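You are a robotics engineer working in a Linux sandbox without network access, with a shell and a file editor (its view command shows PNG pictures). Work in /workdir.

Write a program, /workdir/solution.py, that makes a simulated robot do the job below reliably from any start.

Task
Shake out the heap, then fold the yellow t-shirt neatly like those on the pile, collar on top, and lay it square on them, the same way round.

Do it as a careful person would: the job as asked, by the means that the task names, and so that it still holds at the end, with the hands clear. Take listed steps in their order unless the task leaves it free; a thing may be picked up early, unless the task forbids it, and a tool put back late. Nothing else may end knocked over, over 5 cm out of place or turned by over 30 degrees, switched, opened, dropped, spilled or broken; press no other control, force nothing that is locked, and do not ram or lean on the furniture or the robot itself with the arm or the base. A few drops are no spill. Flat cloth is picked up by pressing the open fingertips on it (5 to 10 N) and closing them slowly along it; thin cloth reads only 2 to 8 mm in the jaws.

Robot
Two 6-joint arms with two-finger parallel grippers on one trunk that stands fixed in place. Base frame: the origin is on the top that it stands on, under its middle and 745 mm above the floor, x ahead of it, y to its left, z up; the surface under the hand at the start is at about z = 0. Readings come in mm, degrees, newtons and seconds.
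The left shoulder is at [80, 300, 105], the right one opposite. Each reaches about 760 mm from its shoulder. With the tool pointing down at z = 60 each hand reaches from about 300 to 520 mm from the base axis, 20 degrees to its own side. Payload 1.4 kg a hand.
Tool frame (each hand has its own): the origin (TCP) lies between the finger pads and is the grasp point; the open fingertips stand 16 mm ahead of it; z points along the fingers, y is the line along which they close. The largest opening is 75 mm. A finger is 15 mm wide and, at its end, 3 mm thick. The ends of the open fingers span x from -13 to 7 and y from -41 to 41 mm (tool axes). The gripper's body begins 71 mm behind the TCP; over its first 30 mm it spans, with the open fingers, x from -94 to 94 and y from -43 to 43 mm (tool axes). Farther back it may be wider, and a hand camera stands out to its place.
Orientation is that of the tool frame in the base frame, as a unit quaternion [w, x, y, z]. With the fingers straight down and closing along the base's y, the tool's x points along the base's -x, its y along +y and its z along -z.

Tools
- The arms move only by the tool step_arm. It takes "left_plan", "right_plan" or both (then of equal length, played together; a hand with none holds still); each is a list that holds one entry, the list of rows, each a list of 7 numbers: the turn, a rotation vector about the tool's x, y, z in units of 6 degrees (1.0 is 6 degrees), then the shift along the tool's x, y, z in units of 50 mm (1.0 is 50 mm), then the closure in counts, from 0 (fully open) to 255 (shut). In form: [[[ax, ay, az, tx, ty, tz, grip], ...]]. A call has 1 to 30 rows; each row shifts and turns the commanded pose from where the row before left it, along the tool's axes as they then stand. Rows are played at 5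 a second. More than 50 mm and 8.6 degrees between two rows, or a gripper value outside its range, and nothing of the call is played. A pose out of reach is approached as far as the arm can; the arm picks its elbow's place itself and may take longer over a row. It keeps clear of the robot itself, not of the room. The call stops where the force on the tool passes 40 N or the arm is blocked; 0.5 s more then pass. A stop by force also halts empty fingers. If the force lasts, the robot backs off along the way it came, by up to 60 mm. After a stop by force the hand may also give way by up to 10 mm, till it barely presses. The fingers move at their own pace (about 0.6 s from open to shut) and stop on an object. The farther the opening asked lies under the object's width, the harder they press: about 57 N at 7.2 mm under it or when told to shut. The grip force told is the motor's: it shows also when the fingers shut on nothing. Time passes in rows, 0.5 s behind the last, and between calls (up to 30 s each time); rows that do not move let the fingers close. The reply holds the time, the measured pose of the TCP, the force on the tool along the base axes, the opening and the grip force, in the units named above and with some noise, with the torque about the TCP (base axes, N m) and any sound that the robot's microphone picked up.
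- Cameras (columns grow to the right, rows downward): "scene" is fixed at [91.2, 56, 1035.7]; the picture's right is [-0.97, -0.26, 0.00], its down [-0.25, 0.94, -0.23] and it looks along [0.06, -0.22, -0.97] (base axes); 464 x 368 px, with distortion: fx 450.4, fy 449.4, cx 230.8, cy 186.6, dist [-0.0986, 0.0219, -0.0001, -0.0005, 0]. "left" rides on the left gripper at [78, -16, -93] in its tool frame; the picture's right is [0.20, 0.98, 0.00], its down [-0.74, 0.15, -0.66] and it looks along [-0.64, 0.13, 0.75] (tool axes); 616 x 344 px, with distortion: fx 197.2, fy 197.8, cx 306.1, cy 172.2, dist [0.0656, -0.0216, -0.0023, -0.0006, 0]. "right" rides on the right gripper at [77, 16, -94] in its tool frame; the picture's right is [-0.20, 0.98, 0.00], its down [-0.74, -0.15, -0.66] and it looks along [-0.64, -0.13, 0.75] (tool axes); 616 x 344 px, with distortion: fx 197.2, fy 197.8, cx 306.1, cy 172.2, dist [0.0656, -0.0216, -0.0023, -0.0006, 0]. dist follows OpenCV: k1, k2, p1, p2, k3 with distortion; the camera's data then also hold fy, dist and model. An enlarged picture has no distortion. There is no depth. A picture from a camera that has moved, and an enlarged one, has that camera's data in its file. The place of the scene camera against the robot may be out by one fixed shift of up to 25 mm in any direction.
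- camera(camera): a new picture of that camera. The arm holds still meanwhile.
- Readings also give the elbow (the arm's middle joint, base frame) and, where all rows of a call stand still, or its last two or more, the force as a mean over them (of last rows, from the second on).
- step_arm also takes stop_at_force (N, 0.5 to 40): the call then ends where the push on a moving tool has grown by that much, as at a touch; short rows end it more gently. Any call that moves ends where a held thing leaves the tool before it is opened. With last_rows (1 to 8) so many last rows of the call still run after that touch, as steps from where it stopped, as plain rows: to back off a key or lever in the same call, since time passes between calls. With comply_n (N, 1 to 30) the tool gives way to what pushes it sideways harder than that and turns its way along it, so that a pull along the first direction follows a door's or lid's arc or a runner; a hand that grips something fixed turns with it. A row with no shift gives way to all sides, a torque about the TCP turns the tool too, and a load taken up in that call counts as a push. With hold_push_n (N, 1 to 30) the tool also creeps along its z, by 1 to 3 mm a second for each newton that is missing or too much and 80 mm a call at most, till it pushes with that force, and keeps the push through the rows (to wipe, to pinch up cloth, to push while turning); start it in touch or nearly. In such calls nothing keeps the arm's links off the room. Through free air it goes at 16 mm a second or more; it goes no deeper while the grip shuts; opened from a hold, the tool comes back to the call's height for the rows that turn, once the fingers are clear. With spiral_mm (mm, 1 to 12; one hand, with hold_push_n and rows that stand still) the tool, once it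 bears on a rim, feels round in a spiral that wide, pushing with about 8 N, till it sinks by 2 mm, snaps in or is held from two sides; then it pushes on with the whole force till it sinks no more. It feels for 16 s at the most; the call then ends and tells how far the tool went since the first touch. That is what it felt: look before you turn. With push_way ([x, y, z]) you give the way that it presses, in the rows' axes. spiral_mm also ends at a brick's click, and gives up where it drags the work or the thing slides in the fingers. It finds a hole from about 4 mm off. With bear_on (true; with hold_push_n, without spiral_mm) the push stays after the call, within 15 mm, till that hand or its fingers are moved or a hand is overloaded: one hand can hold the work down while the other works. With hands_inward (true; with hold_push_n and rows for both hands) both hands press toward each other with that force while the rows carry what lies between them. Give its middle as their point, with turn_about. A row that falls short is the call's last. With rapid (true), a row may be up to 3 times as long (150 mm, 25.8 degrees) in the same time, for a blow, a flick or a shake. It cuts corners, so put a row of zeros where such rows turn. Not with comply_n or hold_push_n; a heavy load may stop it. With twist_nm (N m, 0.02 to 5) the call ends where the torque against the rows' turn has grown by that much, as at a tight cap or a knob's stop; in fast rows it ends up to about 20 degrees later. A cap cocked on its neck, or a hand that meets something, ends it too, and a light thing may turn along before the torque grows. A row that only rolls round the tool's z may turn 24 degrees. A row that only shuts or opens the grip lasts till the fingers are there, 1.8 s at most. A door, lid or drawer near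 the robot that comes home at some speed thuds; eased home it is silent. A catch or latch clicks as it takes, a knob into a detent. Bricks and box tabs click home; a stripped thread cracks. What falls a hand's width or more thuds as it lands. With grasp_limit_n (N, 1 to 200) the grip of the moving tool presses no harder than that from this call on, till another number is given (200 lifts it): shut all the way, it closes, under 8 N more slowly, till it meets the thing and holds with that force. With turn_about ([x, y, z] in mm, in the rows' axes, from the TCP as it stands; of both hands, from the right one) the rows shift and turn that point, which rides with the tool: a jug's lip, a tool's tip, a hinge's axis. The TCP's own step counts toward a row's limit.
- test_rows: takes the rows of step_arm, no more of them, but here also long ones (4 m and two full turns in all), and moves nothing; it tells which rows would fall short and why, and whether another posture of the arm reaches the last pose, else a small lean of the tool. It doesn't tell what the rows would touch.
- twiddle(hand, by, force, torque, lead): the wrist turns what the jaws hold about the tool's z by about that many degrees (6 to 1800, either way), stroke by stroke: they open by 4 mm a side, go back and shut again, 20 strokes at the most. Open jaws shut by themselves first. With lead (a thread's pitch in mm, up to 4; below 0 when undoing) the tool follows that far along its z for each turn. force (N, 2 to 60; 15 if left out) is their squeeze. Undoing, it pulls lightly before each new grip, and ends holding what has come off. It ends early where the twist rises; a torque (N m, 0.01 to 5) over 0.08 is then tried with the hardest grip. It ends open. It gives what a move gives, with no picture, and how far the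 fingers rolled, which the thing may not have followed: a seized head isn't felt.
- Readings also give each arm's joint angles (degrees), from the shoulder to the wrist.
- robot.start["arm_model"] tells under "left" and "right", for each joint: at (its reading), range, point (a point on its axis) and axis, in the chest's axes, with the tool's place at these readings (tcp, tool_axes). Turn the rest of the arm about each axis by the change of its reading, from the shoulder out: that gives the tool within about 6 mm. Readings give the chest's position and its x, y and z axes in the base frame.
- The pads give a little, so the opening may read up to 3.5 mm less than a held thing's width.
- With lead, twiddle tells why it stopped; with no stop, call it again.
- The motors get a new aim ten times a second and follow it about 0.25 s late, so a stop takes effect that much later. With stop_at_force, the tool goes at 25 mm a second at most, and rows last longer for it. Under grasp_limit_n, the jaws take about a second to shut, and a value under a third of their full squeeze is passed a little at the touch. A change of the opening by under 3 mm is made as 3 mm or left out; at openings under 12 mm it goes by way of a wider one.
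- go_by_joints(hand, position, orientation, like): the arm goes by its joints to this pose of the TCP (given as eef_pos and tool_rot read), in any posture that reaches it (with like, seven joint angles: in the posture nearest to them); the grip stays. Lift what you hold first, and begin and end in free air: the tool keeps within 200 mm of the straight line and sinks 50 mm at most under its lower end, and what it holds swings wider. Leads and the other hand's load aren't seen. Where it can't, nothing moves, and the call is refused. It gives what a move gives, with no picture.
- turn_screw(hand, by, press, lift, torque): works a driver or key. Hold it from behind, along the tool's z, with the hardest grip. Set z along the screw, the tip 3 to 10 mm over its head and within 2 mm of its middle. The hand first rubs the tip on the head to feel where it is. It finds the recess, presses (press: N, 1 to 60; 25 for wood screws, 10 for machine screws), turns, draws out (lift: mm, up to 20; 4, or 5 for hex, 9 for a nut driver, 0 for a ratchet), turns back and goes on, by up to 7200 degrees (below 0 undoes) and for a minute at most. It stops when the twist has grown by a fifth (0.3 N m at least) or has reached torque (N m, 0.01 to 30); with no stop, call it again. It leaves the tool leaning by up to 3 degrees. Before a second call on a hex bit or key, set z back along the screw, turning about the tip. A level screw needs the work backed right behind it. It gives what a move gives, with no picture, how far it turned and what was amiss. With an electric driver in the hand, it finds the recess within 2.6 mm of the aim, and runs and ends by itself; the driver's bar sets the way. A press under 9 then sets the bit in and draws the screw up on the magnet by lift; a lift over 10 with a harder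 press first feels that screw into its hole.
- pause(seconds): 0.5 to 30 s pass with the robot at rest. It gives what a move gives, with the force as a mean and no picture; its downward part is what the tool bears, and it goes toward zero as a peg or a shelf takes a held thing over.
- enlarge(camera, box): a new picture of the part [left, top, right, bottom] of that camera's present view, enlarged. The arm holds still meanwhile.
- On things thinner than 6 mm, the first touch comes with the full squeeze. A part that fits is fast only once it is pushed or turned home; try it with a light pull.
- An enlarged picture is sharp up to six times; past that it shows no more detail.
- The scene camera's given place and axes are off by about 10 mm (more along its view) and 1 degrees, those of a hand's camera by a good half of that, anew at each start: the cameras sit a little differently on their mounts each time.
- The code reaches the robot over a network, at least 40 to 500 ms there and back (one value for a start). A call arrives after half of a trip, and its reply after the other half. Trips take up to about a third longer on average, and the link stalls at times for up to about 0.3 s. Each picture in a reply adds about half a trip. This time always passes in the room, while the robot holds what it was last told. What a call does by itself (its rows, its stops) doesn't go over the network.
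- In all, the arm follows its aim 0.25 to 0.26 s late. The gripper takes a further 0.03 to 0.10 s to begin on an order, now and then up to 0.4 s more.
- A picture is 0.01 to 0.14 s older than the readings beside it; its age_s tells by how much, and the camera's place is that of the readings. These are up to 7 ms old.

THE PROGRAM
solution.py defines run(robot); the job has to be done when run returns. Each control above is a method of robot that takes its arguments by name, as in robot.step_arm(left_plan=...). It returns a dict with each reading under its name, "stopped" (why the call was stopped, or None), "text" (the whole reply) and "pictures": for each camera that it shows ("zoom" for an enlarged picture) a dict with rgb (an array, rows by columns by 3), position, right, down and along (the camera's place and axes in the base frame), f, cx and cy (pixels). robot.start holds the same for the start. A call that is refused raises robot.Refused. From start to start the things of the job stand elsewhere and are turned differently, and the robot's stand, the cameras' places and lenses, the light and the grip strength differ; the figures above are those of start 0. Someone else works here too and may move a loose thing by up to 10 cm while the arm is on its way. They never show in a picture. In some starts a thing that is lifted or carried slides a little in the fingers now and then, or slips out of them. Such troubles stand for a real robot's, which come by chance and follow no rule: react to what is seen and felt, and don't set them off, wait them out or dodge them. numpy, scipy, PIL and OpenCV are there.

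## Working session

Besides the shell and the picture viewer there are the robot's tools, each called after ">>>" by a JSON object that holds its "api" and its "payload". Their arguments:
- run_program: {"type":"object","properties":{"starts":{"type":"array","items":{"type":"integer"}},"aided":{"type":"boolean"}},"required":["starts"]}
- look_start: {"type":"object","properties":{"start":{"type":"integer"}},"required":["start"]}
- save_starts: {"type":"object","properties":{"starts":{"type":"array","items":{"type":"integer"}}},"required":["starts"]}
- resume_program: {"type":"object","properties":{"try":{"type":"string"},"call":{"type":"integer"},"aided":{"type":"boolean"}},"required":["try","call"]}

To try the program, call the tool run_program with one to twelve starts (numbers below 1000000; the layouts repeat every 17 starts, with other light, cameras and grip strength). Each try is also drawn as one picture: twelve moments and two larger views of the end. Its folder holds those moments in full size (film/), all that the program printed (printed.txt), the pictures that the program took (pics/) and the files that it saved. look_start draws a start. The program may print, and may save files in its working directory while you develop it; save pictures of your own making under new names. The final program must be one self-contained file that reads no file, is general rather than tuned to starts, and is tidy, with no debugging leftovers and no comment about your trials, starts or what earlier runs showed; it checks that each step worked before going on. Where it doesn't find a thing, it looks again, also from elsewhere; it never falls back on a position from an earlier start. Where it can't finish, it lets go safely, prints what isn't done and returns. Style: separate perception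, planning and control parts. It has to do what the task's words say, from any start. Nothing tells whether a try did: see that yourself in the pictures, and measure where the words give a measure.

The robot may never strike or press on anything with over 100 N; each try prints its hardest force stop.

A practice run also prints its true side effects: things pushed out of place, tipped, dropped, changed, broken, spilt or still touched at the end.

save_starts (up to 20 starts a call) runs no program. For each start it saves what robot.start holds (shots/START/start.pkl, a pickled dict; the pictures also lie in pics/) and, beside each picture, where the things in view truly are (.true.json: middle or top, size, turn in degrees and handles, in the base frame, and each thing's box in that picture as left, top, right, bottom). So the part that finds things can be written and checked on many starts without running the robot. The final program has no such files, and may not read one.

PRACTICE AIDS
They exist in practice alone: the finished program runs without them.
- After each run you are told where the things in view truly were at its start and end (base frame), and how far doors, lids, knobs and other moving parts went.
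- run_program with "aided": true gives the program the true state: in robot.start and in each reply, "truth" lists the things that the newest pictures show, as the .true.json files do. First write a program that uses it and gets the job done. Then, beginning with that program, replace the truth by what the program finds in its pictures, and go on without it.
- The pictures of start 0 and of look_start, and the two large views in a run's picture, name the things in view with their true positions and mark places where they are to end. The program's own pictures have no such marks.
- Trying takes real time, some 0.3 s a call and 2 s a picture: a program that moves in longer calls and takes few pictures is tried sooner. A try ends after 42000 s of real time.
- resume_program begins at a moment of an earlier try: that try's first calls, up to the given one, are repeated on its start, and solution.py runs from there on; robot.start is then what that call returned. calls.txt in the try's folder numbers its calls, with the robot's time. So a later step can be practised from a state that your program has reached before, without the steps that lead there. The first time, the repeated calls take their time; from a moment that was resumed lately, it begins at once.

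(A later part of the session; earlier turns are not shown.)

```bash
cd /workdir; cat src/i_plans.py
```

```text
from c_reach import *
from g_shirt import *
# =============================================================================
# Planning: grips, and the courses along which the cloth is carried
# =============================================================================
# A move is (grip, course); a course lists the fingertips' x, y and z and how far the cloth has been turned.

CORNER_INSET, OVERHANG, STROKE_ROOM, FOLD_SPANS = 15.0, 15.0, 25.0, (135.0, 150.0, 120.0)
RELEASE_LEAN, TAUT = 45.0, 13.0
# Row by row as the fingers shut, the shares that are left of a grip's opening, sweep and roll.
CLOSING = np.array([(1, 1, 1), (0.85, 0.6, 0.4), (0.62, 0.35, 0.2), (0.4, 0.15, 0.05), (0.18, 0.03, 0), (0, 0.01, 0), (0, 0, 0)])
ARC = np.array([(0.08, 0.3), (0.3, 0.62), (0.5, 0.7), (0.7, 0.6), (0.92, 0.22), (1.0, 0.0)])


class Bite(NamedTuple):
    """How far in an edge is gripped, how far the hand dips for it, and the least that its layers read in the jaws."""
    depth: float
    dip: float
    gap: float


HEM, FLANK, PACKET = Bite(26, 1.5, 1.7), Bite(22, 2.0, 1.3), Bite(37, 8.5, 4.5)
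DOUBLE_HEM, DOUBLE_FLANK = Bite(34, 6.0, 2.9), Bite(30, 4.5, 2.9)


class Grip:
    """A pinch whose fingertips come down on both sides of `point` and meet there."""
    sweep, dip, roll, skid, gap = 0.0, 0.0, 0.0, 0.0, EMPTY_GAP

    def __init__(self, point, outward, opening=42.0, slack=(-45, 45), z=0.0):
        self.point, self.outward, self.opening, self.slack, self.z = np.asarray(point, float), unit(outward), opening, slack, z

    def spins(self, hand):
        heading = bearing(self.point - foot(hand))
        return [heading + wrap(bearing(self.outward) + quarter - heading) for quarter in (90, -90)]

    def sense(self, spin):
        return np.sign(direction(spin + 90) @ self.outward)

    def choices(self, cell, hand, spin):
        sense = self.sense(spin)
        return cell.choices(hand, at_height(self.point, self.z), spin, self.slack, [-sense * (self.dip + self.roll)],
                            stroke=(sense * self.sweep, sense * self.roll))

    def widening(self, closed):
        """How much farther the fingers must open to pass the edge when the pinch ends in this pose."""
        return obliquity(closed[3] - bearing(self.outward) - 90) if self.sweep else 1.0

    def width(self, closed):
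        return min(self.opening * self.widening(closed), OPEN)

    def closing(self, closed, more_dip=0.0):
        """The poses from where the open fingers come down to where they are shut."""
        sense, sweep = self.sense(closed[3]), self.sweep * self.widening(closed)
        cants = (self.dip + more_dip + self.roll * (1 - CLOSING[:, 2:])) / self.widening(closed)
        poses = stroked(np.tile(closed, (len(CLOSING), 1)), sense * sweep * CLOSING[:, 1:2], sense * (self.dip + self.roll - cants))
        poses[:, :2] -= self.skid * (closed[4:] @ direction(closed[3])) * direction(closed[3])
        return poses + sweep * np.radians(cants[0]) * CLOSING[:, :1] * UP


class Scoop(Grip):
    """A grip that takes all layers at an edge: one finger holds them down, the other sweeps in along the table.

    The hand dips towards the sweeping finger, and rolls farther that way as friction bends the wrist back.
    """
    roll, run_up = 6.0, 11.0

    def __init__(self, edge, outward, bite, slack=(-36, 36)):
        super().__init__(edge - bite.depth * unit(outward), outward, bite.depth + self.run_up, slack)
        self.sweep, self.dip, self.gap = self.opening / 2, bite.dip, bite.gap


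class SlantScoop(Scoop):
    """A scoop that meets its edge aslant, and so must allow for the mm that the fingertips skid for each degree of tilt."""
    run_up, skid = 17.0, 0.25


def by_hand(grips):
    return dict(zip(SIDE, sorted(grips, key=lambda grip: -grip.point[1])))


def tip_grips(cloth, skirt, askew):
    """Pairs of grips at the tips of the outline, the likeliest to be the cuffs first.

    On a heap those are the outermost sharp tips. A shirt that was held `askew`, by a cuff and the opposite corner of the
    hem, lies with its other cuff farthest ahead.
    """
    tips = cloth.tips(45)
    if len(tips) < 2:
        raise Setback("the shirt shows no tips to hold it by")
    sharp = np.array([point for point, _, _ in tips[:max(sum(share < 0.345 for _, _, share in tips), 2)]])
    wanted = sharp[[sharp[:, 1].argmax(), sharp[:, 1].argmin()]]
    if skirt:
        wanted = skirt.place(CUFF * [[1, 1], [1, -1]])
    elif askew:
        far = max((point for point, _, _ in tips), key=lambda point: point[0])
        wanted = [far, max(wanted, key=lambda point: np.linalg.norm(point - far))]
    pairs = [pair for pair in itertools.combinations(tips, 2) if np.linalg.norm(pair[0][0] - pair[1][0]) > 120]
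    pairs.sort(key=lambda pair: cdist(wanted, [pair[0][0], pair[1][0]]).min(1).sum())
    return [by_hand(Grip(point - 11 * outward, outward) for point, outward, _ in pair) for pair in pairs[:5]]


def corner_grip(cloth, frame, side, slack):
    """A grip at a corner of the hem; `slack` is how far the hand may turn towards and away from the flank."""
    corner, down, aside = frame.place([0, side * HALF_WIDTH]), frame.way([-1, 0]), frame.way([0, side])
    near = [tip for tip, _, _ in cloth.tips(25) if np.linalg.norm(tip - corner) < 28]
    corner = near[0] if near else cloth.edge(corner, unit(down + aside))
    flank = cloth.edge(corner - 22 * down, aside, 3.0)
    return Scoop(cloth.edge(flank - 12 * aside, down, 3.0), down, HEM, side * np.array(slack))


def hem_grips(cloth, frame, slack):
    return dict(zip(SIDE, (corner_grip(cloth, frame, side, slack) for side in ((1, -1) if abs(frame.heading) < 120 else (-1, 1)))))


def flank_grips(cloth, frame, side):
    """Grips at both ends of a flank: at the hem and under the sleeve."""
    outward = frame.way([0, side])
    edge = cloth.edge(frame.place([225, side * HALF_WIDTH]), outward, 4.0, 30.0)
    return corner_grip(cloth, frame, side, (45, -45)), Scoop(edge, outward, HEM, (-45, 45))


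def fold_line_grips(cloth, frame, side, inset):
    """Grips at the hem and at the shoulder, on the line along which that side is folded."""
    up = frame.way([1, 0])
    hem = cloth.edge(frame.place([0, side * HEM_FOLD]), -up, 3.0)
    shoulder = cloth.edge(frame.place([407, side * (SIDE_FOLD - 4)]), up, 3.0)
    return Scoop(hem, -up, HEM._replace(depth=21)), Grip(shoulder - inset * up, frame.way([-0.35, side]))


def fold_edge_grips(cloth, frame, side, slack):
    """Grips at both ends of a side's fold; the hands may turn by `slack`."""
    outward, hem = frame.way([0, side]), frame.local(cloth.edge(frame.place([0, side * (HEM_FOLD - 20)]), frame.way([-1, 0])))[0]
    edges = [cloth.edge(frame.place([u, side * fold_line(u)]), outward, 5.0, 30.0) for u in (hem + 13, 380)]
    return by_hand(Scoop(edge, outward, DOUBLE_FLANK, (-slack, slack)) for edge in edges)


def crosswise(frame):
    return abs(frame.heading) > 45


def fold_over(grip, target, z):
    """The move that carries a grip over the line halfway to its target."""
    share, rise = ARC.T[:, :, None]
    way = target - grip.point
    return grip, np.hstack([grip.point + share * way, rise * np.linalg.norm(way) / 2 + grip.z + share * (z - grip.z), 0 * share])


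def side_fold(cloth, frame, side):
    """The moves that fold in what lies beyond one side's fold line, at the sleeve and nearest to the hem."""
    (u, v), outward, moves = (frame.local(cloth.outline) * [1, side]).T, frame.way([0, side]), []
    beyond = v - fold_line(u)
    for upper in (True, False):
        zone = u > CROSS_FOLD + 15 if upper else u < CROSS_FOLD - 45
        overhang = beyond[zone].max(initial=0)
        if overhang > OVERHANG + 5 * (not upper):
            tip = u[zone & (beyond > overhang - min(40, 0.4 * overhang))]
            at = min((tip.min() + tip.max()) / 2, np.inf if upper else tip.min() + 22)
            edge = cloth.edge(frame.place([at, side * (fold_line(at) + overhang)]), outward)
            grip = Scoop(edge, outward, FLANK._replace(depth=np.clip(0.35 * overhang, FLANK.depth, 27)))
            held = frame.local(grip.point)
            line = min(fold_line(at) + (5 if upper else -3), side * held[1] - 14)
            ahead = (15 if crosswise(frame) else -13) * upper
            moves.append(fold_over(grip, frame.place([held[0] + ahead, 2 * side * line - held[1]]), 13.0))
    return moves


def flanks(cloth, frame, u):
    """The v of both edges of a shirt whose sides are folded in."""
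    edges = frame.local([cloth.edge(frame.place([u, side * fold_line(u)]), frame.way([0, side])) for side in (1, -1)])
    return np.clip(abs(edges[:, 1]), fold_line(u) - 8, fold_line(u) + 14) * [1, -1]


def end_grip(frame, edge, bite, slack):
    """A grip on one side of the folded shirt's lower end; the hand may turn by `slack` to make room for the other."""
    return Scoop(edge, frame.way([-1, 0]), bite, np.sign(frame.local(edge)[1]) * np.array([27, -slack]))


def flank_grip(cloth, frame, side):
    """A grip near the hem that sweeps in aslant over the folded flank."""
    edge = cloth.edge(frame.place([22, side * HEM_FOLD]), frame.way([0, side]), 4.0, 30.0)
    return SlantScoop(edge, frame.way([-1, side]), DOUBLE_FLANK, side * np.array([9, -18]))


def cross_folds(cloth, frame):
    """Pairs of moves that lay the hem over to the shoulders and draw it taut, the best for the shirt's heading first."""
    places = flanks(cloth, frame, 35.0) - [CORNER_INSET, -CORNER_INSET]
    at_hem = [end_grip(frame, cloth.edge(frame.place([0, v]), frame.way([-1, 0])), DOUBLE_HEM, 63) for v in places]
    options = [(at_hem, 4.0, 428.0), ([flank_grip(cloth, frame, side) for side in (1, -1)], 4.0, 412.0)]
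    for grips, spread, hem in options[::-1 if crosswise(frame) else 1]:
        held = frame.local([grip.point for grip in grips])
        half = np.ptp(held[:, 1]) / 2 + spread
        yield [fold_over(grip, frame.place([hem - u, side * half]), 17.0) for grip, u, side in zip(grips, held[:, 0], (1, -1))]


def stacking(cloth, frame, pile, span):
    """The moves that lift the folded shirt by its fold and lay it on the pile, its other face up."""
    middle, places = flanks(cloth, frame, CROSS_FOLD + 45).mean(), (span / 2, -span / 2)
    fold = frame.local([cloth.edge(frame.place([CROSS_FOLD, middle + v]), frame.way([-1, 0])) for v in places])[:, 0].mean()
    held, turn = fold + PACKET.depth, wrap(pile.heading + 180 - frame.heading)
    drop, end = LENGTH - held, held + (CROSS_FOLD - fold) / 2 - 9
    lift = [(*frame.place([held + ahead, middle]), z, 0) for ahead, z in ((8, 35), (55, 125), (80, PILE_TOP + drop + 12))]
    lay = [(*pile.place([end + ahead, 0]), PILE_TOP + z, turn)
           for ahead, z in ((drop + 30, drop + 12), (drop + 26, drop - 38), (0.63 * drop, 0.52 * drop), (50, 50), (0, 18))]
    course = np.vstack([lift, np.linspace(lift[-1], lay[0], 5)[1:-1], lay])
    spreads = np.r_[1.0, np.full(len(course) - 1, 1 + TAUT / span)]
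    aside = np.pad(spreads * direction(frame.heading + course[:, 3] + 90), ((0, 2), (0, 0))).T
    return [(end_grip(frame, frame.place([fold, middle + v]), PACKET, 45), course + v * aside) for v in places]


def sequence(*stages):
    return {hand: [stage[hand] for stage in stages] for hand in stages[0]}


def pinches(cell, now, grips):
    """For each way round of the hands, the poses in which they can make their grips, as (cost, poses), cheapest first."""
    ways = [[(hand, grip.choices(cell, hand, spin)) for spin in grip.spins(hand)] for hand, grip in grips.items()]
    return [cell.matches(dict(choices), now) for choices in itertools.product(*ways)]


def approach(cell, now, poses, height=135.0):
    """Legs that bring the hands to a little above these poses."""
    for rise in (60, 40):
        up = cell.rows({**now, **poses}, {hand: [p + rise * UP] for hand, p in poses.items()}, (), 80, 20)
        legs = up and cell.route(now, {hand: up[hand][-1] for hand in poses}, height)
        if legs:
            return legs
    raise NoWay(f"no clear path for the {' and '.join(poses)} hand")


def along_course(hand, closed, end, course):
    """Poses along a course, changing evenly from the one at the pinch to the one at its end."""
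    travel = np.cumsum(np.linalg.norm(np.diff(np.vstack([closed[:3], course[:, :3]]), axis=0), axis=1))
    total, poses = course[-1, 3], []
    for (*point, turn), share in zip(course[:-1], travel / travel[-1]):
        heading = bearing(point[:2] - foot(hand))
        spin = (1 - share) * (closed[3] + turn) + share * (end[3] + turn - total)
        lean = (1 - share) * turned(closed[4:], turn) + share * turned(end[4:], turn - total)
        poses.append([*point, np.clip(spin, heading - 104, heading + 104), *lean])
    return np.vstack([on_tips(poses), end])


def leaving(held, way, opening, climb):
    """The poses of a hand that has opened towards one side, has stroked on that way, climbing, and has risen."""
    closing = tool_axes(held)[:, 1]
    ahead = np.r_[np.sign(closing[:2] @ way) * closing[:2], np.zeros(4)]
    return held + opening * (np.c_[[0.5, 0.96, 1.08]] * ahead + abs(closing[2]) / 2 * UP) + np.c_[[1 + climb / 2, 1.5 + climb, 46]] * UP


def corrected(path, grip, course, held):
    """A path that ends where the cloth belongs which is really held, rather than the grip's point."""
    miss, way = np.clip(held - grip.point, -11, 11), unit(course[0, :2] - grip.point)
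    shift = np.linspace(miss, turned(miss - 2 * (miss @ way) * way, course[-1, 3]), len(path))
    return path + np.pad(shift, ((0, 0), (0, 4)))


def landings(cell, hand, grip, closed, course):
    """The choices of poses in which to let go at the end of a course: the mirror image of the pinch is best."""
    *tip, turn = course[-1]
    back = unit(grip.point - course[0, :2])
    sense, skew = grip.sense(closed[3]), round(2 * wrap(closed[3] - bearing(back) - 90, 180))
    lean = closed[4:] + (RELEASE_LEAN - closed[4:] @ back) * back
    return cell.choices(hand, np.array(tip), closed[3] + turn - skew, (min(skew, 0) - 27, max(skew, 0) + 27),
                        sense * np.array([48, 34, 18, 0, -18, -36]), turned(lean, turn), (-sense * STROKE_ROOM, 0.0))


def carries(cell, now, moves, pace):
    """Ways to make one move, or two at once, best first, as (grips, poses at the pinch, paths, courses) by hand."""
    options = []
    for hands in itertools.permutations(SIDE, len(moves)):
        grips, courses = (dict(zip(hands, part)) for part in zip(*moves))
        for found in pinches(cell, now, grips):
            for cost, closed in found[:21:20]:
                choices = {hand: landings(cell, hand, grips[hand], closed[hand], courses[hand]) for hand in hands}
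                options += [(cost + more, grips, courses, closed, end) for more, end in cell.matches(choices, now)[:1]]
    for cost, grips, courses, closed, end in sorted(options, key=lambda option: option[0])[:4]:
        keys = {hand: along_course(hand, closed[hand], end[hand], courses[hand]) for hand in grips}
< truncated lines 278-313 >
...   heading, radius = bearing(xy - foot(hand)), np.linalg.norm(xy - foot(hand))
    lean = np.interp(z, [0, 140, 330, 460], [np.interp(radius, [160, 280, 520, 650], [-12, 16, 16, 45]), 45, 85, 100])
    if under_shelf:
        heading = np.interp(z, [200, 400], [heading, SIDE[hand] * np.interp(xy[1] * SIDE[hand], [-50, 120], [-15, 20])])
    roll = np.interp(z, [100, 350], [100, 70 if under_shelf else 103])
    return on_tips([*xy, z, heading + np.clip(spin - heading, -roll, roll), *(lean * direction(heading))])


class Hang:
    """Both hands holding the cloth, their fingertips `span` apart."""

    def __init__(self, cell, span, spins):
        self.cell, self.span, self.spins = cell, span, spins

    def pair(self, middle, z, turn=0.0):
        return {hand: holding(hand, middle + side * self.span / 2 * direction(90 + turn), z, self.spins[hand] + turn,
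                              side != self.cell.open_side) for hand, side in SIDE.items()}

    def aside(self, widest=0.0):
        """The y of the hands' middle that keeps them from under the shelf."""
        return self.cell.open_side * max(widest / 2 - 118, self.span / 2 - 110)

    def aloft(self, x, z, widest=0.0):
        return self.pair([x, self.aside(widest)], z)

    def laying(self, now, lay):
        """Paths that shake the cloth, lower its edge to the table, and lay it out by drawing the hands back."""
        side = self.cell.open_side
        shaking = [self.aloft(575, z) for z in (max(lay.length, 370), 460) * lay.shakes]
        for more, inward in ((0, 0), (15, 0), (15, 15), (30, 15), (50, 25), (80, 35)):
            x, stages = lay.x + more, []
            for ahead, z in ((620, max(lay.length + 35, 400)), (620, lay.length + 14), (620 - lay.sweep, lay.length - 18),
                             (min(x + 200, 770 - lay.sweep - 0.85 * lay.length), 158), (x + 55, 42), (x, 4)):
                y = lay.y - inward + (ahead - x) * np.tan(np.radians(lay.slant))
                y = max(y, side * self.aside()) if z > 295 else y
                stages.append(self.pair([ahead, side * y], z, side * lay.slant))
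            paths = self.cell.rows(now, sequence(*shaking, *stages), (), [120] * len(shaking) + [25, 40, 35] + [lay.pace] * 3, 24)
            if paths:
                return paths
        raise Setback("no way to lay the shirt down")


def draping(cell, now, hand):
    """A path that draws cloth which hangs from one hand across the middle of the table, towards that hand's side."""
    side = SIDE[hand]
    for top in (300, 220, 150):
        keys = [holding(hand, np.array([x, y * side]), z, now[hand][3], side != cell.open_side)
                for x, y, z in ((400, 60, top), (360, -110, top), (340, 120, 130), (340, 250, 6))]
        paths = cell.rows(now, {hand: keys}, (), 60, 20)
        if paths:
            return paths
    raise NoWay("no way to lay the shirt down")


def lifts(cell, now, grips, widest):
    """Ways to hold the cloth up by two grips, best first, as (grips, poses at the pinch, paths, hang)."""
    between = grips["left"].point - grips["right"].point
    middle, turn = grips["left"].point - between / 2, wrap(90 - bearing(between))
    options = []
    for found in pinches(cell, now, grips):
        ranked = []
        for cost, closed in found:
            spins = {hand: np.clip(closed[hand][3] + turn, -35 * side - 85, -35 * side + 85) for hand, side in SIDE.items()}
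            ranked.append((cost + sum(((spins[hand] - closed[hand][3] - turn) / 60)**2 for hand in SIDE), closed, spins))
        options += sorted(ranked, key=lambda option: option[0])[:25:8]
    for _, closed, spins in sorted(options, key=lambda option: option[0])[:8]:
        hang = Hang(cell, max(np.linalg.norm(between) + (-15 if widest else 10), 180), spins)
        raised = {hand: p + 55 * UP for hand, p in closed.items()}
        for x, z in ((480, 255), (410, 145)):
            places = np.linspace([*middle, 55, -turn], [x, middle[1] / 2, z, -turn / 3], 2 + int(abs(turn) / 40))[1:]
            stages = [hang.pair(place[:2], *place[2:]) for place in places]
            paths = cell.rows(closed, sequence(raised, *stages, hang.aloft(535, 330), hang.aloft(565, HANG_HEIGHT, widest)),
                              (), 85, 22)
            if paths:
                yield grips, closed, paths, hang


# =============================================================================
# Planning: poses for looking and for being seen
# =============================================================================

PILE_RADIUS = 150.0


def park_pose(hand):
    return pose([450.0, 310.0 * SIDE[hand]], 120.0, 0.0, 68.0)


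def showing_pose(cell, hand, tip, lean_bearing, camera, other):
    """A pose that shows the fingertips to the camera past the gripper's body, or None."""
    heading = bearing(tip[:2] - foot(hand))
    grid = np.array([(heading + spin, heading + way, size) for spin in range(-90, 91, 30) for way in range(-160, 161, 20)
                     for size in range(30, 81, 8)])
    poses = on_tips(np.c_[np.tile(tip, (len(grid), 1)), grid[:, 0], (grid[:, 2] * direction(grid[:, 1])).T])
    sight = np.einsum("nij,i->nj", tool_axes(poses), unit(camera - tip))
    clear = np.degrees(np.arccos(-sight[:, 2])) > np.where(sight[:, 0] < -0.2, 62, 50)
    lowest = (cell.obstacle(hand, poses)[0][:, 3:8, 2] - BALL_RADII[3:8]).min(1)
    fine = clear & (lowest > tip[2] + 25) & (cell.strain(hand, poses, other) < 0.5)
    fine &= cell.strain(hand, poses - 65 * UP, other) < 0.5
    cost = grid[:, 2] / 20 + abs(grid[:, 1] - heading - lean_bearing) / 50 + abs(grid[:, 0] - heading) / 120
    return poses[fine][cost[fine].argmin()] if fine.any() else None


def camera_angles(cell, hand, poses, points):
    """For each pose, the lines from the hand's camera to the points, and how far down and aside they lie in its view."""
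    sights = points - cell.obstacle(hand, poses)[0][:, None, CAMERA_BALL]
    x, y, z = np.moveaxis(sights @ tool_axes(poses), -1, 0)
    return sights, np.degrees(np.arctan2(0.2 * SIDE[hand] * y - x, z)), np.degrees(np.arctan2(abs(y), np.hypot(x, z)))


def viewing_poses(cell, hand, point, radius, other):
    """Poses in which the hand's camera has a circle in view beyond the fingertips, the steepest view first."""
    heading = bearing(point - foot(hand))
    grid = np.reshape(np.meshgrid(range(-150, 101, 50), range(-150, 151, 50), (170, 230, 290, 350), range(-90, 91, 45),
                                  range(0, 61, 15), range(-30, 31, 15)), (6, -1)).T
    poses = np.c_[point + turned(grid[:, :2], heading), grid[:, 2], heading + grid[:, 3], turned(grid[:, 4:], heading)]
    poses = poses[cell.strain(hand, poses, other) < 0.2]
    sights, down, aside = camera_angles(cell, hand, poses, at_height(point + radius * direction(np.arange(0, 360, 45)).T, PILE_TOP))
    beyond = np.maximum.reduce([2 * (2 - down), down - 42, aside - 44, 0 * down]).max(1)
    middle = sights.mean(1)
    return poses[np.argsort(np.hypot(*middle[:, :2].T) / -middle[:, 2] + beyond / 8)][:30:3]


def survey_poses(cell, hand, now, points, outward, count):
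    """A tour of poses, as unlike as can be, from which the hand's camera looks down on a corner of the shirt's edge."""
    poses = np.random.default_rng(0).uniform([130, -220, 80, -105, -45, -45], [570, 360, 190, 105, 45, 45], (8000, 6))
    poses[:, 1] *= SIDE[hand]
    poses[:, 3] += np.degrees(np.arctan2(*(poses[:, :2] - foot(hand)).T[::-1]))
    poses = poses[cell.strain(hand, poses, cell.obstacle(OTHER[hand], now[OTHER[hand]])) == 0]
    sights, down, aside = camera_angles(cell, hand, poses, points)
    shown = (down > 2) & (down < np.where(aside > 28, 75, 35)) & (aside < 52)
    shown &= np.linalg.norm(sights, axis=-1) < -2.2 * sights[..., 2]
    worth = np.linalg.eigvalsh(np.einsum("np,pi,pj->nij", shown, outward[:, :2], outward[:, :2])) @ [1.0, 0.1]
    poses = poses[np.argsort(-worth)[:np.clip((worth > 12).sum(), 60, 300)]]
    angles = joint_angles(hand, poses[:, :3], tool_axes(poses))[0]
    apart, chosen, tour = cdist(angles, angles), [0], [0]
    while len(chosen) < count:
        chosen.append(apart[chosen].min(0).argmax())
    while len(tour) < count:
        tour.append(min(set(chosen) - set(tour), key=apart[tour[-1]].item))
    return poses[tour]


# =============================================================================
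# Planning: sliding the pile
# =============================================================================

BOARD, GYRATION = np.array([270.0, 220.0]), 115.0
STAND_OFF, PUSH_CANTS, PUSH_LENGTH, PUSH_LAG = 35.0, (24.0, 17.0, 10.0), 190.0, 8.0


def pile_places(cloth, pile):
    """Places beside the folded shirt to which the pile could be slid, best first."""
    side = np.sign(pile.place(FOLDED_MIDDLE)[1] - cloth.centre[1])
    heading = pile.heading - np.clip(wrap(pile.heading + 4, 180), -24, 24)
    corners = FOLDED_MIDDLE + BOARD / 2 * [[1, 1], [1, -1], [-1, 1], [-1, -1]]
    for turn, ahead, room in itertools.product((0, 15, -15), (0, 30, -30), (15, 50)):
        x = 390 + 25 * direction(heading)[0] + ahead
        breadth = abs(Frame([x, 0], heading + turn, FOLDED_MIDDLE).place(corners)[:, 1]).max()
        yield Frame([x, side * ((cloth.outline[:, 1] * side).max() + breadth + room)], heading + turn, FOLDED_MIDDLE)


def clearing(cloth, pile, side):
    """Moves to choose from that draw a shirt off the pile, which stands on that side; none if it lies clear of the board."""
    points = np.argwhere(cloth.inside[::15, ::15] > 14) * 15 + MAP_ORIGIN
    beyond = (abs(pile.local(points) - FOLDED_MIDDLE) - BOARD / 2).max(1)
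    if not (beyond < 10).any():
        return []
    on_top = sorted(points[beyond < -45], key=lambda point: -side * point[1])[:24:6]
    beside = points[beyond > 45][np.argsort(beyond[beyond > 45])][:24:6]
    grips = [Grip(point, (0, side), slack=(-90, 90), z=z) for part, z in ((on_top, PILE_TOP + 6), (beside, 0.0)) for point in part]
    y = np.clip(pile.place(FOLDED_MIDDLE)[1] - side * 400, -220, 220)
    return [[fold_over(grip, np.array([340, y]), 40.0)] for grip in grips]


def slide_corner(start, goal):
    """Where the pile's middle turns on its way round the front of the arm's foot."""
    ends = [frame.place(FOLDED_MIDDLE) for frame in (start, goal)]
    outer = max(ends, key=lambda point: abs(point[1]))
    return np.array([np.clip(290.0, outer[0], max(ends[0][0], ends[1][0])), outer[1]])


def gliding(cell, hand, tips, spins, cants):
    """Poses that take the fingertips through these points, one pose a row, in the easiest of several ways.

    Each way has its own list of spins, one for each point, and its own cant.
    """
    options = []
    for way, cant in zip(spins, cants):
        found = [cell.choices(hand, tip, spin, cants=[cant]) for tip, spin in zip(tips, way)]
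        if all(len(poses) for poses, _ in found):
            options.append((sum(costs[0] for _, costs in found), np.array([poses[0, 0] for poses, _ in found])))
    if not options:
        raise NoWay("no way to slide the pile")
    keys = min(options, key=lambda option: option[0])[1]
    rows = np.r_[0, np.cumsum(spacing({hand: keys}, 15.0, 5.0) + 1e-6)]
    ticks = np.r_[0.0, 0.08, 0.16, 0.28, 0.5, np.linspace(min(1, rows[-1]), rows[-1], 1 + int(rows[-1]))]
    return resample(keys, np.interp(ticks, rows, range(len(keys))))


def dragging(cell, hand, start, goal):
    """Poses that press on the pile's middle and take it from one frame to another."""
    first, corner, last = start.place(FOLDED_MIDDLE), slide_corner(start, goal), goal.place(FOLDED_MIDDLE)
    travel = np.r_[0, np.cumsum(np.linalg.norm(np.diff([first, corner, last], axis=0), axis=1) + 1e-6)]
    shares = np.linspace(0, 1, 2 + int(travel[-1] / 45))
    points = resample(np.array([first, corner, last]), np.interp(shares * travel[-1], travel, range(3)))
    spins = bearing(points.mean(0) - foot(hand)) + np.c_[-60:61:30] + (shares - 0.5) * wrap(goal.heading - start.heading)
    return gliding(cell, hand, at_height(points, PILE_TOP), spins, np.zeros(5))


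def heading_after(heading, lever, shift):
    """The board's heading once a fingertip at that lever from its middle has pushed it by `shift`."""
    for _ in range(12):
        heading += np.degrees(turned(lever, heading + 90) @ shift / 12 / (GYRATION**2 + lever @ lever))
    return heading


def passes_foot(start, goal):
    """Whether the board keeps off the plate of the arm's foot on the straight way between two frames."""
    first, last = start.place(FOLDED_MIDDLE), goal.place(FOLDED_MIDDLE)
    corners = [(96.0, y * np.sign(last[1])) for y in (200, 300, 400)]
    frames = [Frame(first + share * (last - first), start.heading + share * wrap(goal.heading - start.heading))
              for share in np.linspace(0, 0.9, 19)]
    return all((abs(frame.local(corners)) - BOARD / 2).max(1).min() > 22 for frame in frames)


def waypoint(pile, home):
    """The frame to which the pile is pushed next: its home, or a place ahead of that on the way round the arm's foot."""
    x, y = home.place(FOLDED_MIDDLE)
    if abs(pile.place(FOLDED_MIDDLE)[1]) > abs(y) - 40:
        return home
    goals = [Frame([x + ahead, y], home.heading, FOLDED_MIDDLE) for ahead in range(0, 260, 10)]
    return next((goal for goal in goals if passes_foot(pile, goal)), goals[-1])


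def push_stroke(pile, target):
    """The fingertips' points and headings for one push on the board's edge towards a frame, and where that leaves the pile."""
    way = pile.local(target.place(FOLDED_MIDDLE)) - FOLDED_MIDDLE
    side = 90 * round(bearing(way) / 90)
    inward, length = direction(side), np.linalg.norm(way)
    length /= np.ceil(length / PUSH_LENGTH)
    goal = Frame(pile.place(FOLDED_MIDDLE + length * direction(np.clip(bearing(way), side - 25, side + 25))),
                 pile.heading + np.clip(wrap(target.heading - pile.heading), -length / 9, length / 9), FOLDED_MIDDLE)
    contacts = FOLDED_MIDDLE - inward * BOARD / 2 + np.c_[-72:73:4] * direction(side + 90)
    contact = min(contacts, key=lambda contact: abs(
        heading_after(pile.heading, contact - FOLDED_MIDDLE, goal.place(contact) - pile.place(contact)) - goal.heading))
    points = np.vstack([pile.place(contact - STAND_OFF * inward), np.linspace(pile.place(contact), goal.place(contact + PUSH_LAG * inward), 4)])
    return points, side + np.r_[pile.heading, np.linspace(pile.heading, goal.heading, 4)], goal


def pushing(cell, hands, points, headings):
    """The first of the hands that can make a push with its fingertips ahead of its body, and its poses."""
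    for cant, hand in itertools.product(PUSH_CANTS, hands):
        arm = bearing(points.mean(0) - foot(hand))
        spins = [headings - headings[2] + arm + wrap(headings[2] + quarter - arm) for quarter in (-90, 90)]
        with contextlib.suppress(NoWay):
            return hand, gliding(cell, hand, at_height(points, 0.0), spins, (cant, -cant))
    raise NoWay("no way to push the pile")
```

```bash
cd /workdir; cat src/h_moves.py src/e_arms.py
```

```text
from f_station import *
# =============================================================================
# Control: handling the cloth and the pile
# =============================================================================

PILE_PRESS, TABLE_PRESS, STUCK = 25.0, 3.0, 14.0


def stiffness(hand, point):
    """How many newtons the fingertips press for each mm that they are aimed below the table."""
    return np.interp(np.linalg.norm(point[:2] - foot(hand)), [170, 260, 350, 450, 560], [4.5, 2.8, 2.4, 1.8, 1.0])


class Handler:
    """Pinches cloth, and hangs, lays and carries it; slides the pile."""

    def __init__(self, station):
        self.station, self.arms, self.cell = station, station.arms, station.cell
        self.alarmed = False

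    def press(self, poses, force, opening=None):
        """Sets the fingertips down at these poses, pressing with about that force."""
        arms, stiff = self.arms, {hand: stiffness(hand, p) for hand, p in poses.items()}
        paths = {hand: np.vstack([arms.now[hand], (arms.now[hand] + p) / 2, p + np.c_[[14, 5, 2 - force / stiff[hand]]] * UP])
                 for hand, p in poses.items()}
        for _ in range(4):
            with contextlib.suppress(Bumped):
                arms.play(paths, opening)
            amiss = {hand: force - arms.force(hand)[2] for hand in poses}
            paths = {hand: arms.now[hand] - np.c_[[0, min(0.8 * lack / stiff[hand], 6)]] * UP
                     for hand, lack in amiss.items() if not -5 < lack < 3.5}
            if not paths:
                return

    def hover(self, poses, opening, height=135.0):
        """Brings the hands over these poses."""
        for paths in approach(self.cell, self.arms.now, poses, height):
            self.arms.play(paths, opening)

    def lag(self, hand, grip):
        """How far the fingertips trail their aim in the direction of the grip's sweep, as a shift that would make up for it."""
        aim = self.arms.now[hand]
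        inward = -grip.sense(aim[3]) * direction(aim[3] + 90)
        return (tips_of(aim) - tips_of(self.arms.measured(hand)))[:2] @ inward, np.r_[inward, np.zeros(4)]

    def shut(self, grips, paths, opening):
        """Shuts the fingers along the paths; where the sweeping one sticks to the table, it is eased until it slides."""
        arms, scoops = self.arms, [hand for hand in paths if grips[hand].sweep]
        paths = {hand: path - path[0] + arms.now[hand] for hand, path in paths.items()}
        before = {hand: self.lag(hand, grips[hand])[0] for hand in scoops}
        arms.play({hand: path[:3] for hand, path in paths.items()}, {hand: opening[hand] * CLOSING[1:3, 0] for hand in paths})
        for _ in range(3):
            easing = {}
            for hand in scoops:
                lag, inward = self.lag(hand, grips[hand])
                short = lag - before[hand] - (arms.now[hand] - paths[hand][2]) @ inward
                self.station.robot.note('mid', hand, round(before[hand], 1), round(lag, 1), 'short', round(short, 1), arms.force(hand), arms.gap(hand))  # DEV
                if short > STUCK:
                    rise = 0.35 * max(arms.force(hand)[2], 6) / stiffness(hand, arms.now[hand])
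                    easing[hand] = arms.now[hand] + np.c_[[0, 0.7, 1]] * rise * UP + np.c_[[0, 0, 0.4]] * short * inward
            if not easing:
                break
            arms.play(easing)
        fade = np.linspace(1, [0, 0, 0.5, 0, 0, 0], len(CLOSING) - 2)
        arms.play({hand: path[2:] + fade * (arms.now[hand] - path[2]) for hand, path in paths.items()},
                  {hand: opening[hand] * CLOSING[3:, 0] for hand in paths})

    def pinch(self, grips, closed):
        """Closes the fingers along the table; a hand that gets too few layers tries once more, farther in."""
        arms, hands = self.arms, list(grips)
        paths = {hand: grip.closing(closed[hand]) for hand, grip in grips.items()}
        opening = {hand: grip.width(closed[hand]) for hand, grip in grips.items()}
        middle = np.mean([grip.point for grip in grips.values()], 0)
        for force in (11.0, 13.0):
            landing = {hand: paths[hand][0] for hand in hands}
            if force > 11:
                arms.grip({hand: max(arms.gap(hand), 12.0) for hand in hands})
                self.station.rise(hands, 25.0)
                self.hover(landing, opening, 0.0)
            self.press(landing, force)
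            with contextlib.suppress(Bumped):
                self.shut(grips, {hand: paths[hand] for hand in hands}, opening)
            for hand in hands:
                grip, lag = grips[hand], self.lag(hand, grips[hand])[0]
                self.station.robot.note('pinched', hand, type(grip).__name__, round(grip.opening), 'lag', round(lag, 1), 'gap', arms.gap(hand), tips_of(arms.measured(hand)) - np.r_[grip.point, 0])  # DEV
                inward = 4 * unit(middle - grip.point) - 5 * grip.outward
                more_dip = np.clip((12 - lag) / 4, -2.5, 2.5) * (grip.dip > 0)
                paths[hand] = grip.closing(closed[hand] + np.r_[inward, np.zeros(4)], more_dip)
                opening[hand] += 12.0
            hands = [hand for hand in hands if not arms.holds(hand) or arms.gap(hand) < grips[hand].gap]
            if not hands:
                return
        if any(not arms.holds(hand) or arms.gap(hand) < 0.6 * grips[hand].gap for hand in hands):
            self.let_go({hand: grip.outward for hand, grip in grips.items()})
            raise Missed("the fingers did not catch the cloth")

    def take(self, ways, cloth):
        """Makes the pinch of the first of these ways that the hands can get to, and gives that way."""
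        for way in ways:
            grips, closed = way[:2]
            try:
                self.hover({hand: grip.closing(closed[hand])[0] for hand, grip in grips.items()},
                           {hand: grip.width(closed[hand]) for hand, grip in grips.items()})
            except NoWay:
                continue
            self.alarmed = not self.alarmed and cloth.has_left(self.station.scene())
            if self.alarmed:
                raise Missed("the shirt has been moved")
            self.station.robot.note('take', closed, {h: p[-1] for h, p in way[2].items()})  # DEV
            self.pinch(grips, closed)
            self.station.robot.probe('pinched', closed)  # DEV
            return way
        raise NoWay("the hands cannot get to the cloth")

    def let_go(self, ways, climb=0.0):
        """Opens the fingers so that only the one on the given side moves, strokes the cloth down that way, and lifts them."""
        arms = self.arms
        slipped = [arms.gap(hand) for hand in ways]  # DEV
        self.station.robot.probe('held', ways, True)  # DEV
        for opening in (48, 34, 20, 8):
            keys = {hand: leaving(arms.now[hand], way, opening, climb) for hand, way in ways.items()}
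            opened = {hand: np.linspace(arms.now[hand], poses[0], 4) for hand, poses in keys.items()}
            paths = self.cell.rows({**arms.now, **{hand: poses[0] for hand, poses in keys.items()}},
                                   {hand: poses[1:] for hand, poses in keys.items()}, (), 22.0, 20.0)
            if paths and self.cell.worst_strain(arms.now, opened) < 1.3:
                break
        arms.play(opened, {hand: max(opening, 30) * np.array([0.4, 0.75, 1.0]) + arms.gap(hand) for hand in ways})
        self.station.robot.note('opened', opening, slipped)  # DEV
        self.station.robot.probe('opened', ways)  # DEV
        if paths:
            arms.play(paths)
        else:
            self.station.rise(ways)

    def put_down(self):
        """Lowers what the hands may still hold, and lets go of it."""
        arms = self.arms
        hands = list(filter(arms.holds, SIDE))
        if not hands:
            return
        with contextlib.suppress(NoWay, Slipped):
            if len(hands) == 1 and arms.now[hands[0]][2] > 150:
                self.station.park([OTHER[hands[0]]])
                arms.play(draping(self.cell, arms.now, hands[0]))
        with contextlib.suppress(Slipped):
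            self.station.rise(hands, min(PILE_TOP + 50 - min(arms.now[hand][2] for hand in hands), -1.0))
        arms.grip({hand: 40.0 for hand in hands})
        self.station.rise(hands)

    def carry(self, options, cloth, pace=45.0, climb=0.0):
        """Makes the first set of simultaneous moves that can be made; if the cloth slips, it is taken back to where it lay."""
        grips, _, paths, courses = self.take((way for moves in options for way in carries(self.cell, self.arms.now, moves, pace)), cloth)
        better = {hand: corrected(path, grips[hand], courses[hand], tips_of(self.arms.measured(hand))[:2]) for hand, path in paths.items()}
        for share in (1.0, 0.5):
            blend = {hand: path + share * (better[hand] - path) for hand, path in paths.items()}
            if self.cell.worst_strain(self.arms.now, blend) < 1.5:
                paths = blend
                self.station.robot.note('corrected', share, {h: (better[h] - p)[-1, :2] for h, p in paths.items()})  # DEV
                break
        try:
            self.arms.play(paths)
        except (Slipped, Bumped) as trouble:
            with contextlib.suppress(Slipped, Bumped):
                self.arms.play(self.arms.way_back)
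            self.let_go({hand: grip.outward for hand, grip in grips.items()})
            raise Missed(trouble)
        self.let_go({hand: unit(course[-1, :2] - course[-2, :2]) for hand, course in courses.items()}, climb)

    def stretch(self, hang, widest):
        """Draws the raised hands apart until the cloth is taut."""
        hang.span = widest
        self.arms.move(sequence(hang.aloft(565, HANG_HEIGHT)), pace=10, stop_at_force=7)
        left, right = (tips_of(self.arms.measured(hand)) for hand in SIDE)
        hang.span = np.linalg.norm(left - right) - 12

    def shake_out(self, pairs, cloth, lay):
        """Holds the cloth up by the first pair of grips that can be made, shakes it and lays it out."""
        ways = (way for grips in pairs for way in lifts(self.cell, self.arms.now, grips, lay.widest))
        _, _, paths, hang = self.take(ways, cloth)
        try:
            self.arms.play(paths)
            if lay.widest:
                self.stretch(hang, lay.widest)
            self.station.robot.note('span', hang.span)  # DEV
            self.arms.play(hang.laying(self.arms.now, lay))
        except Slipped:
            self.put_down()
            raise
        self.let_go({hand: direction(lay.stroke * side) for hand, side in SIDE.items()})

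    def drag(self, hand, path):
        """Presses the open fingers on the pile and takes it along the path, making up for the arm's give; tells where it got to."""
        arms = self.arms
        self.hover({hand: path[0]}, {hand: OPEN}, 190.0)
        with contextlib.suppress(Bumped):
            arms.play({hand: np.linspace(arms.now[hand], path[0], 4)})
            arms.play({hand: np.vstack([np.tile(path[0], (7, 1)), path])}, hold_push_n=PILE_PRESS)
            for _ in range(2):
                lag = path[-1, :2] - arms.measured(hand)[:2]
                if np.linalg.norm(lag) > 10:
                    self.push_by(hand, lag)
            self.push_by(hand, arms.measured(hand)[:2] - arms.now[hand][:2])
        reached = tips_of(arms.measured(hand))[:2]
        self.station.rise([hand], 65.0)
        arms.settle(hand)
        return reached

    def push_by(self, hand, shift):
        shares = np.linspace(0, 1, 2 + int(np.linalg.norm(shift) / 15))[:, None]
        self.arms.play({hand: self.arms.now[hand] + shares * np.r_[shift, np.zeros(4)]}, hold_push_n=PILE_PRESS)

    def push(self, hand, path, way):
        """Slides the shut fingertips along the table, and takes them back from what they have pushed before they rise."""
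        arms = self.arms
        self.hover({hand: path[0] + 70 * UP}, {hand: 0.0}, 190.0)
        self.press({hand: path[0]}, TABLE_PRESS + 1)
        self.station.robot.note('down', tips_of(arms.measured(hand)), arms.force(hand))  # DEV
        with contextlib.suppress(Bumped):
            arms.play({hand: path - path[0] + arms.now[hand]}, hold_push_n=TABLE_PRESS)
        self.station.robot.note('pushed', tips_of(arms.measured(hand)), tips_of(path[-1]), arms.measured(hand)[3:], path[-1, 3:], arms.force(hand))  # DEV
        self.station.robot.probe('pushed', [hand])  # DEV
        arms.play({hand: arms.now[hand] + np.c_[[0, 15, 35, 45]] * np.r_[-way, 0.4, 0, 0, 0]})
        self.station.rise([hand], 100.0)
        arms.settle(hand)
from c_reach import *
# =============================================================================
# Control: the arms
# =============================================================================


class Arms:
    """Keeps the commanded poses of both hands and plays planned paths."""

    def __init__(self, robot):
        self.robot = robot
        self.cell = Cell()
        self.reading = robot.start
        self.aim = {hand: self.read(hand) for hand in SIDE}
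        self.now = {hand: self.true_pose(hand, self.aim[hand], 0.0) for hand in SIDE}
        self.opening = {hand: OPEN for hand in SIDE}
        self.way_back = {}

    def read(self, hand):
        """The TCP and the tool's axes as the motors tell them."""
        return (np.array(self.reading[hand + "_eef_pos"]),
                Rotation.from_quat(self.reading[hand + "_tool_rot"], scalar_first=True).as_matrix())

    def true_pose(self, hand, tool, near_spin):
        return pose_from_axes(*offset_tool(hand, *tool, self.cell.offsets[hand]), near_spin)

    def measured(self, hand):
        return self.true_pose(hand, self.read(hand), self.now[hand][3])

    def set_offsets(self, offsets):
        self.cell.offsets = offsets
        self.now = {hand: self.true_pose(hand, self.aim[hand], self.now[hand][3]) for hand in SIDE}

    def gap(self, hand):
        return self.reading[hand + "_finger_gap"]

    def holds(self, hand):
        return self.opening[hand] == 0 and self.gap(hand) >= EMPTY_GAP

    def force(self, hand):
        return np.array(self.reading[hand + "_contact_force"])

    def move(self, keys, pace=70.0, firm=(), opening=None, turn_pace=20.0, **options):
        """Moves the hands through their key poses, `pace` mm a row."""
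        paths = self.cell.rows(self.now, keys, firm, pace, turn_pace)
        if paths is None:
            raise NoWay(f"no clear path for the {' and '.join(keys)} hand")
        self.play(paths, opening, **options)

    def play(self, paths, opening=None, **options):
        """Plays paths that begin at the present poses; `opening` gives a hand one opening, or one a row."""
        count = len(next(iter(paths.values()))) - 1
        gaps = {hand: np.broadcast_to((opening or {}).get(hand, self.opening[hand]), count) for hand in paths}
        done, restarts, holding = 0, 0, list(filter(self.holds, paths))
        while done < count:
            part = {hand: np.vstack([self.now[hand], path[done + 1:done + 25]]) for hand, path in paths.items()}
            played, trouble = self.send(part, {hand: gaps[hand][done:done + 24] for hand in paths}, options)
            done += played
            self.way_back = {hand: np.vstack([self.now[hand], path[max(done - 1, 0)::-1]]) for hand, path in paths.items()}
            if any(self.opening[hand] == 0 and not self.holds(hand) for hand in holding):
                raise Slipped("the shirt slipped from the fingers")
            if trouble and "left the tool" in trouble and restarts < 5:
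                restarts += 1
            elif trouble and "stop_at_force" in options:
                return
            elif trouble and "out of reach" in trouble and restarts < 5:
                restarts, done = restarts + 1, done + 1
            elif trouble:
                if "blocked" in trouble:
                    self.send({hand: path[:3] for hand, path in self.way_back.items()},
                              {hand: np.full(2, self.opening[hand]) for hand in paths}, {})
                raise (Bumped if "force" in trouble or "blocked" in trouble else Setback)(trouble)

    def send(self, paths, gaps, options):
        """One call of step_arm: gives the number of rows that were played in full, and what cut it short."""
        cuts = np.ceil(spacing(paths, 140.0, 18.0) * 0.8 + 1e-6)
        for path in paths.values():
            turns = Rotation.from_matrix(tool_axes(path))
            cuts = np.maximum.reduce([cuts, np.ceil(np.degrees((turns[:-1].inv() * turns[1:]).magnitude()) / 23.5),
                                      np.ceil(np.linalg.norm(np.diff(path[:, :3], axis=0), axis=1) / 140.0)])
        cuts = cuts[np.cumsum(cuts) <= 30]
        ticks = np.interp(np.arange(cuts.sum() + 1), np.r_[0, np.cumsum(cuts)], np.arange(len(cuts) + 1))
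        rows, aims = {}, {}
        for hand, path in paths.items():
            path = resample(path, ticks)
            points, axes = offset_tool(hand, path[:, :3], tool_axes(path), -self.cell.offsets[hand])
            points[0], axes[0] = self.aim[hand]
            aims[hand], turns = (points[-1], axes[-1]), Rotation.from_matrix(axes)
            rows[hand] = np.c_[(turns[:-1].inv() * turns[1:]).as_rotvec(degrees=True) / 6.0,
                               turns[:-1].inv().apply(np.diff(points, axis=0)) / 50.0,
                               np.round(255 * (1 - np.clip(gaps[hand][ticks[:-1].astype(int)] / OPEN, 0, 1)))]
        every = np.vstack(list(rows.values()))
        if np.linalg.norm(every[:, :3], axis=1).max() > 1.42 or np.linalg.norm(every[:, 3:6], axis=1).max() > 0.99:
            options = dict(options, rapid=True)
        self.reading = self.robot.step_arm(**{hand + "_plan": [part.tolist()] for hand, part in rows.items()}, **options)
        short = [line for line in self.reading["text"].splitlines() if "out of reach" in line]
        trouble = self.reading["stopped"] or (short[0] if short else None)
        played = len(cuts)
        if trouble:
            row = re.search(r"row (\d+)", trouble)
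            played = int(ticks[min(int(row.group(1)), len(ticks) - 1) - 1]) if row else played - 1
        for hand, path in paths.items():
            self.aim[hand] = self.read(hand) if trouble else aims[hand]
            self.now[hand] = self.measured(hand) if trouble else path[played].copy()
            self.opening[hand] = float(gaps[hand][min(played, len(cuts) - 1)])
        return played, trouble

    def grip(self, opening, **options):
        self.play({hand: np.tile(self.now[hand], (2, 1)) for hand in opening}, opening, **options)

    def settle(self, hand):
        """Sets the robot's aim to the pose kept here, from which it has crept while pushing."""
        tcp, axes = self.aim[hand]
        try:
            self.reading = self.robot.go_by_joints(
                hand=hand, position=tcp.tolist(), orientation=Rotation.from_matrix(axes).as_quat(scalar_first=True).tolist(),
                like=self.reading[hand + "_joint angles"])
        except self.robot.Refused as refusal:
            self.robot.note('refused', refusal)  # DEV
            self.aim[hand] = (self.read(hand)[0], axes)
            self.now[hand] = self.true_pose(hand, self.aim[hand], self.now[hand][3])
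```

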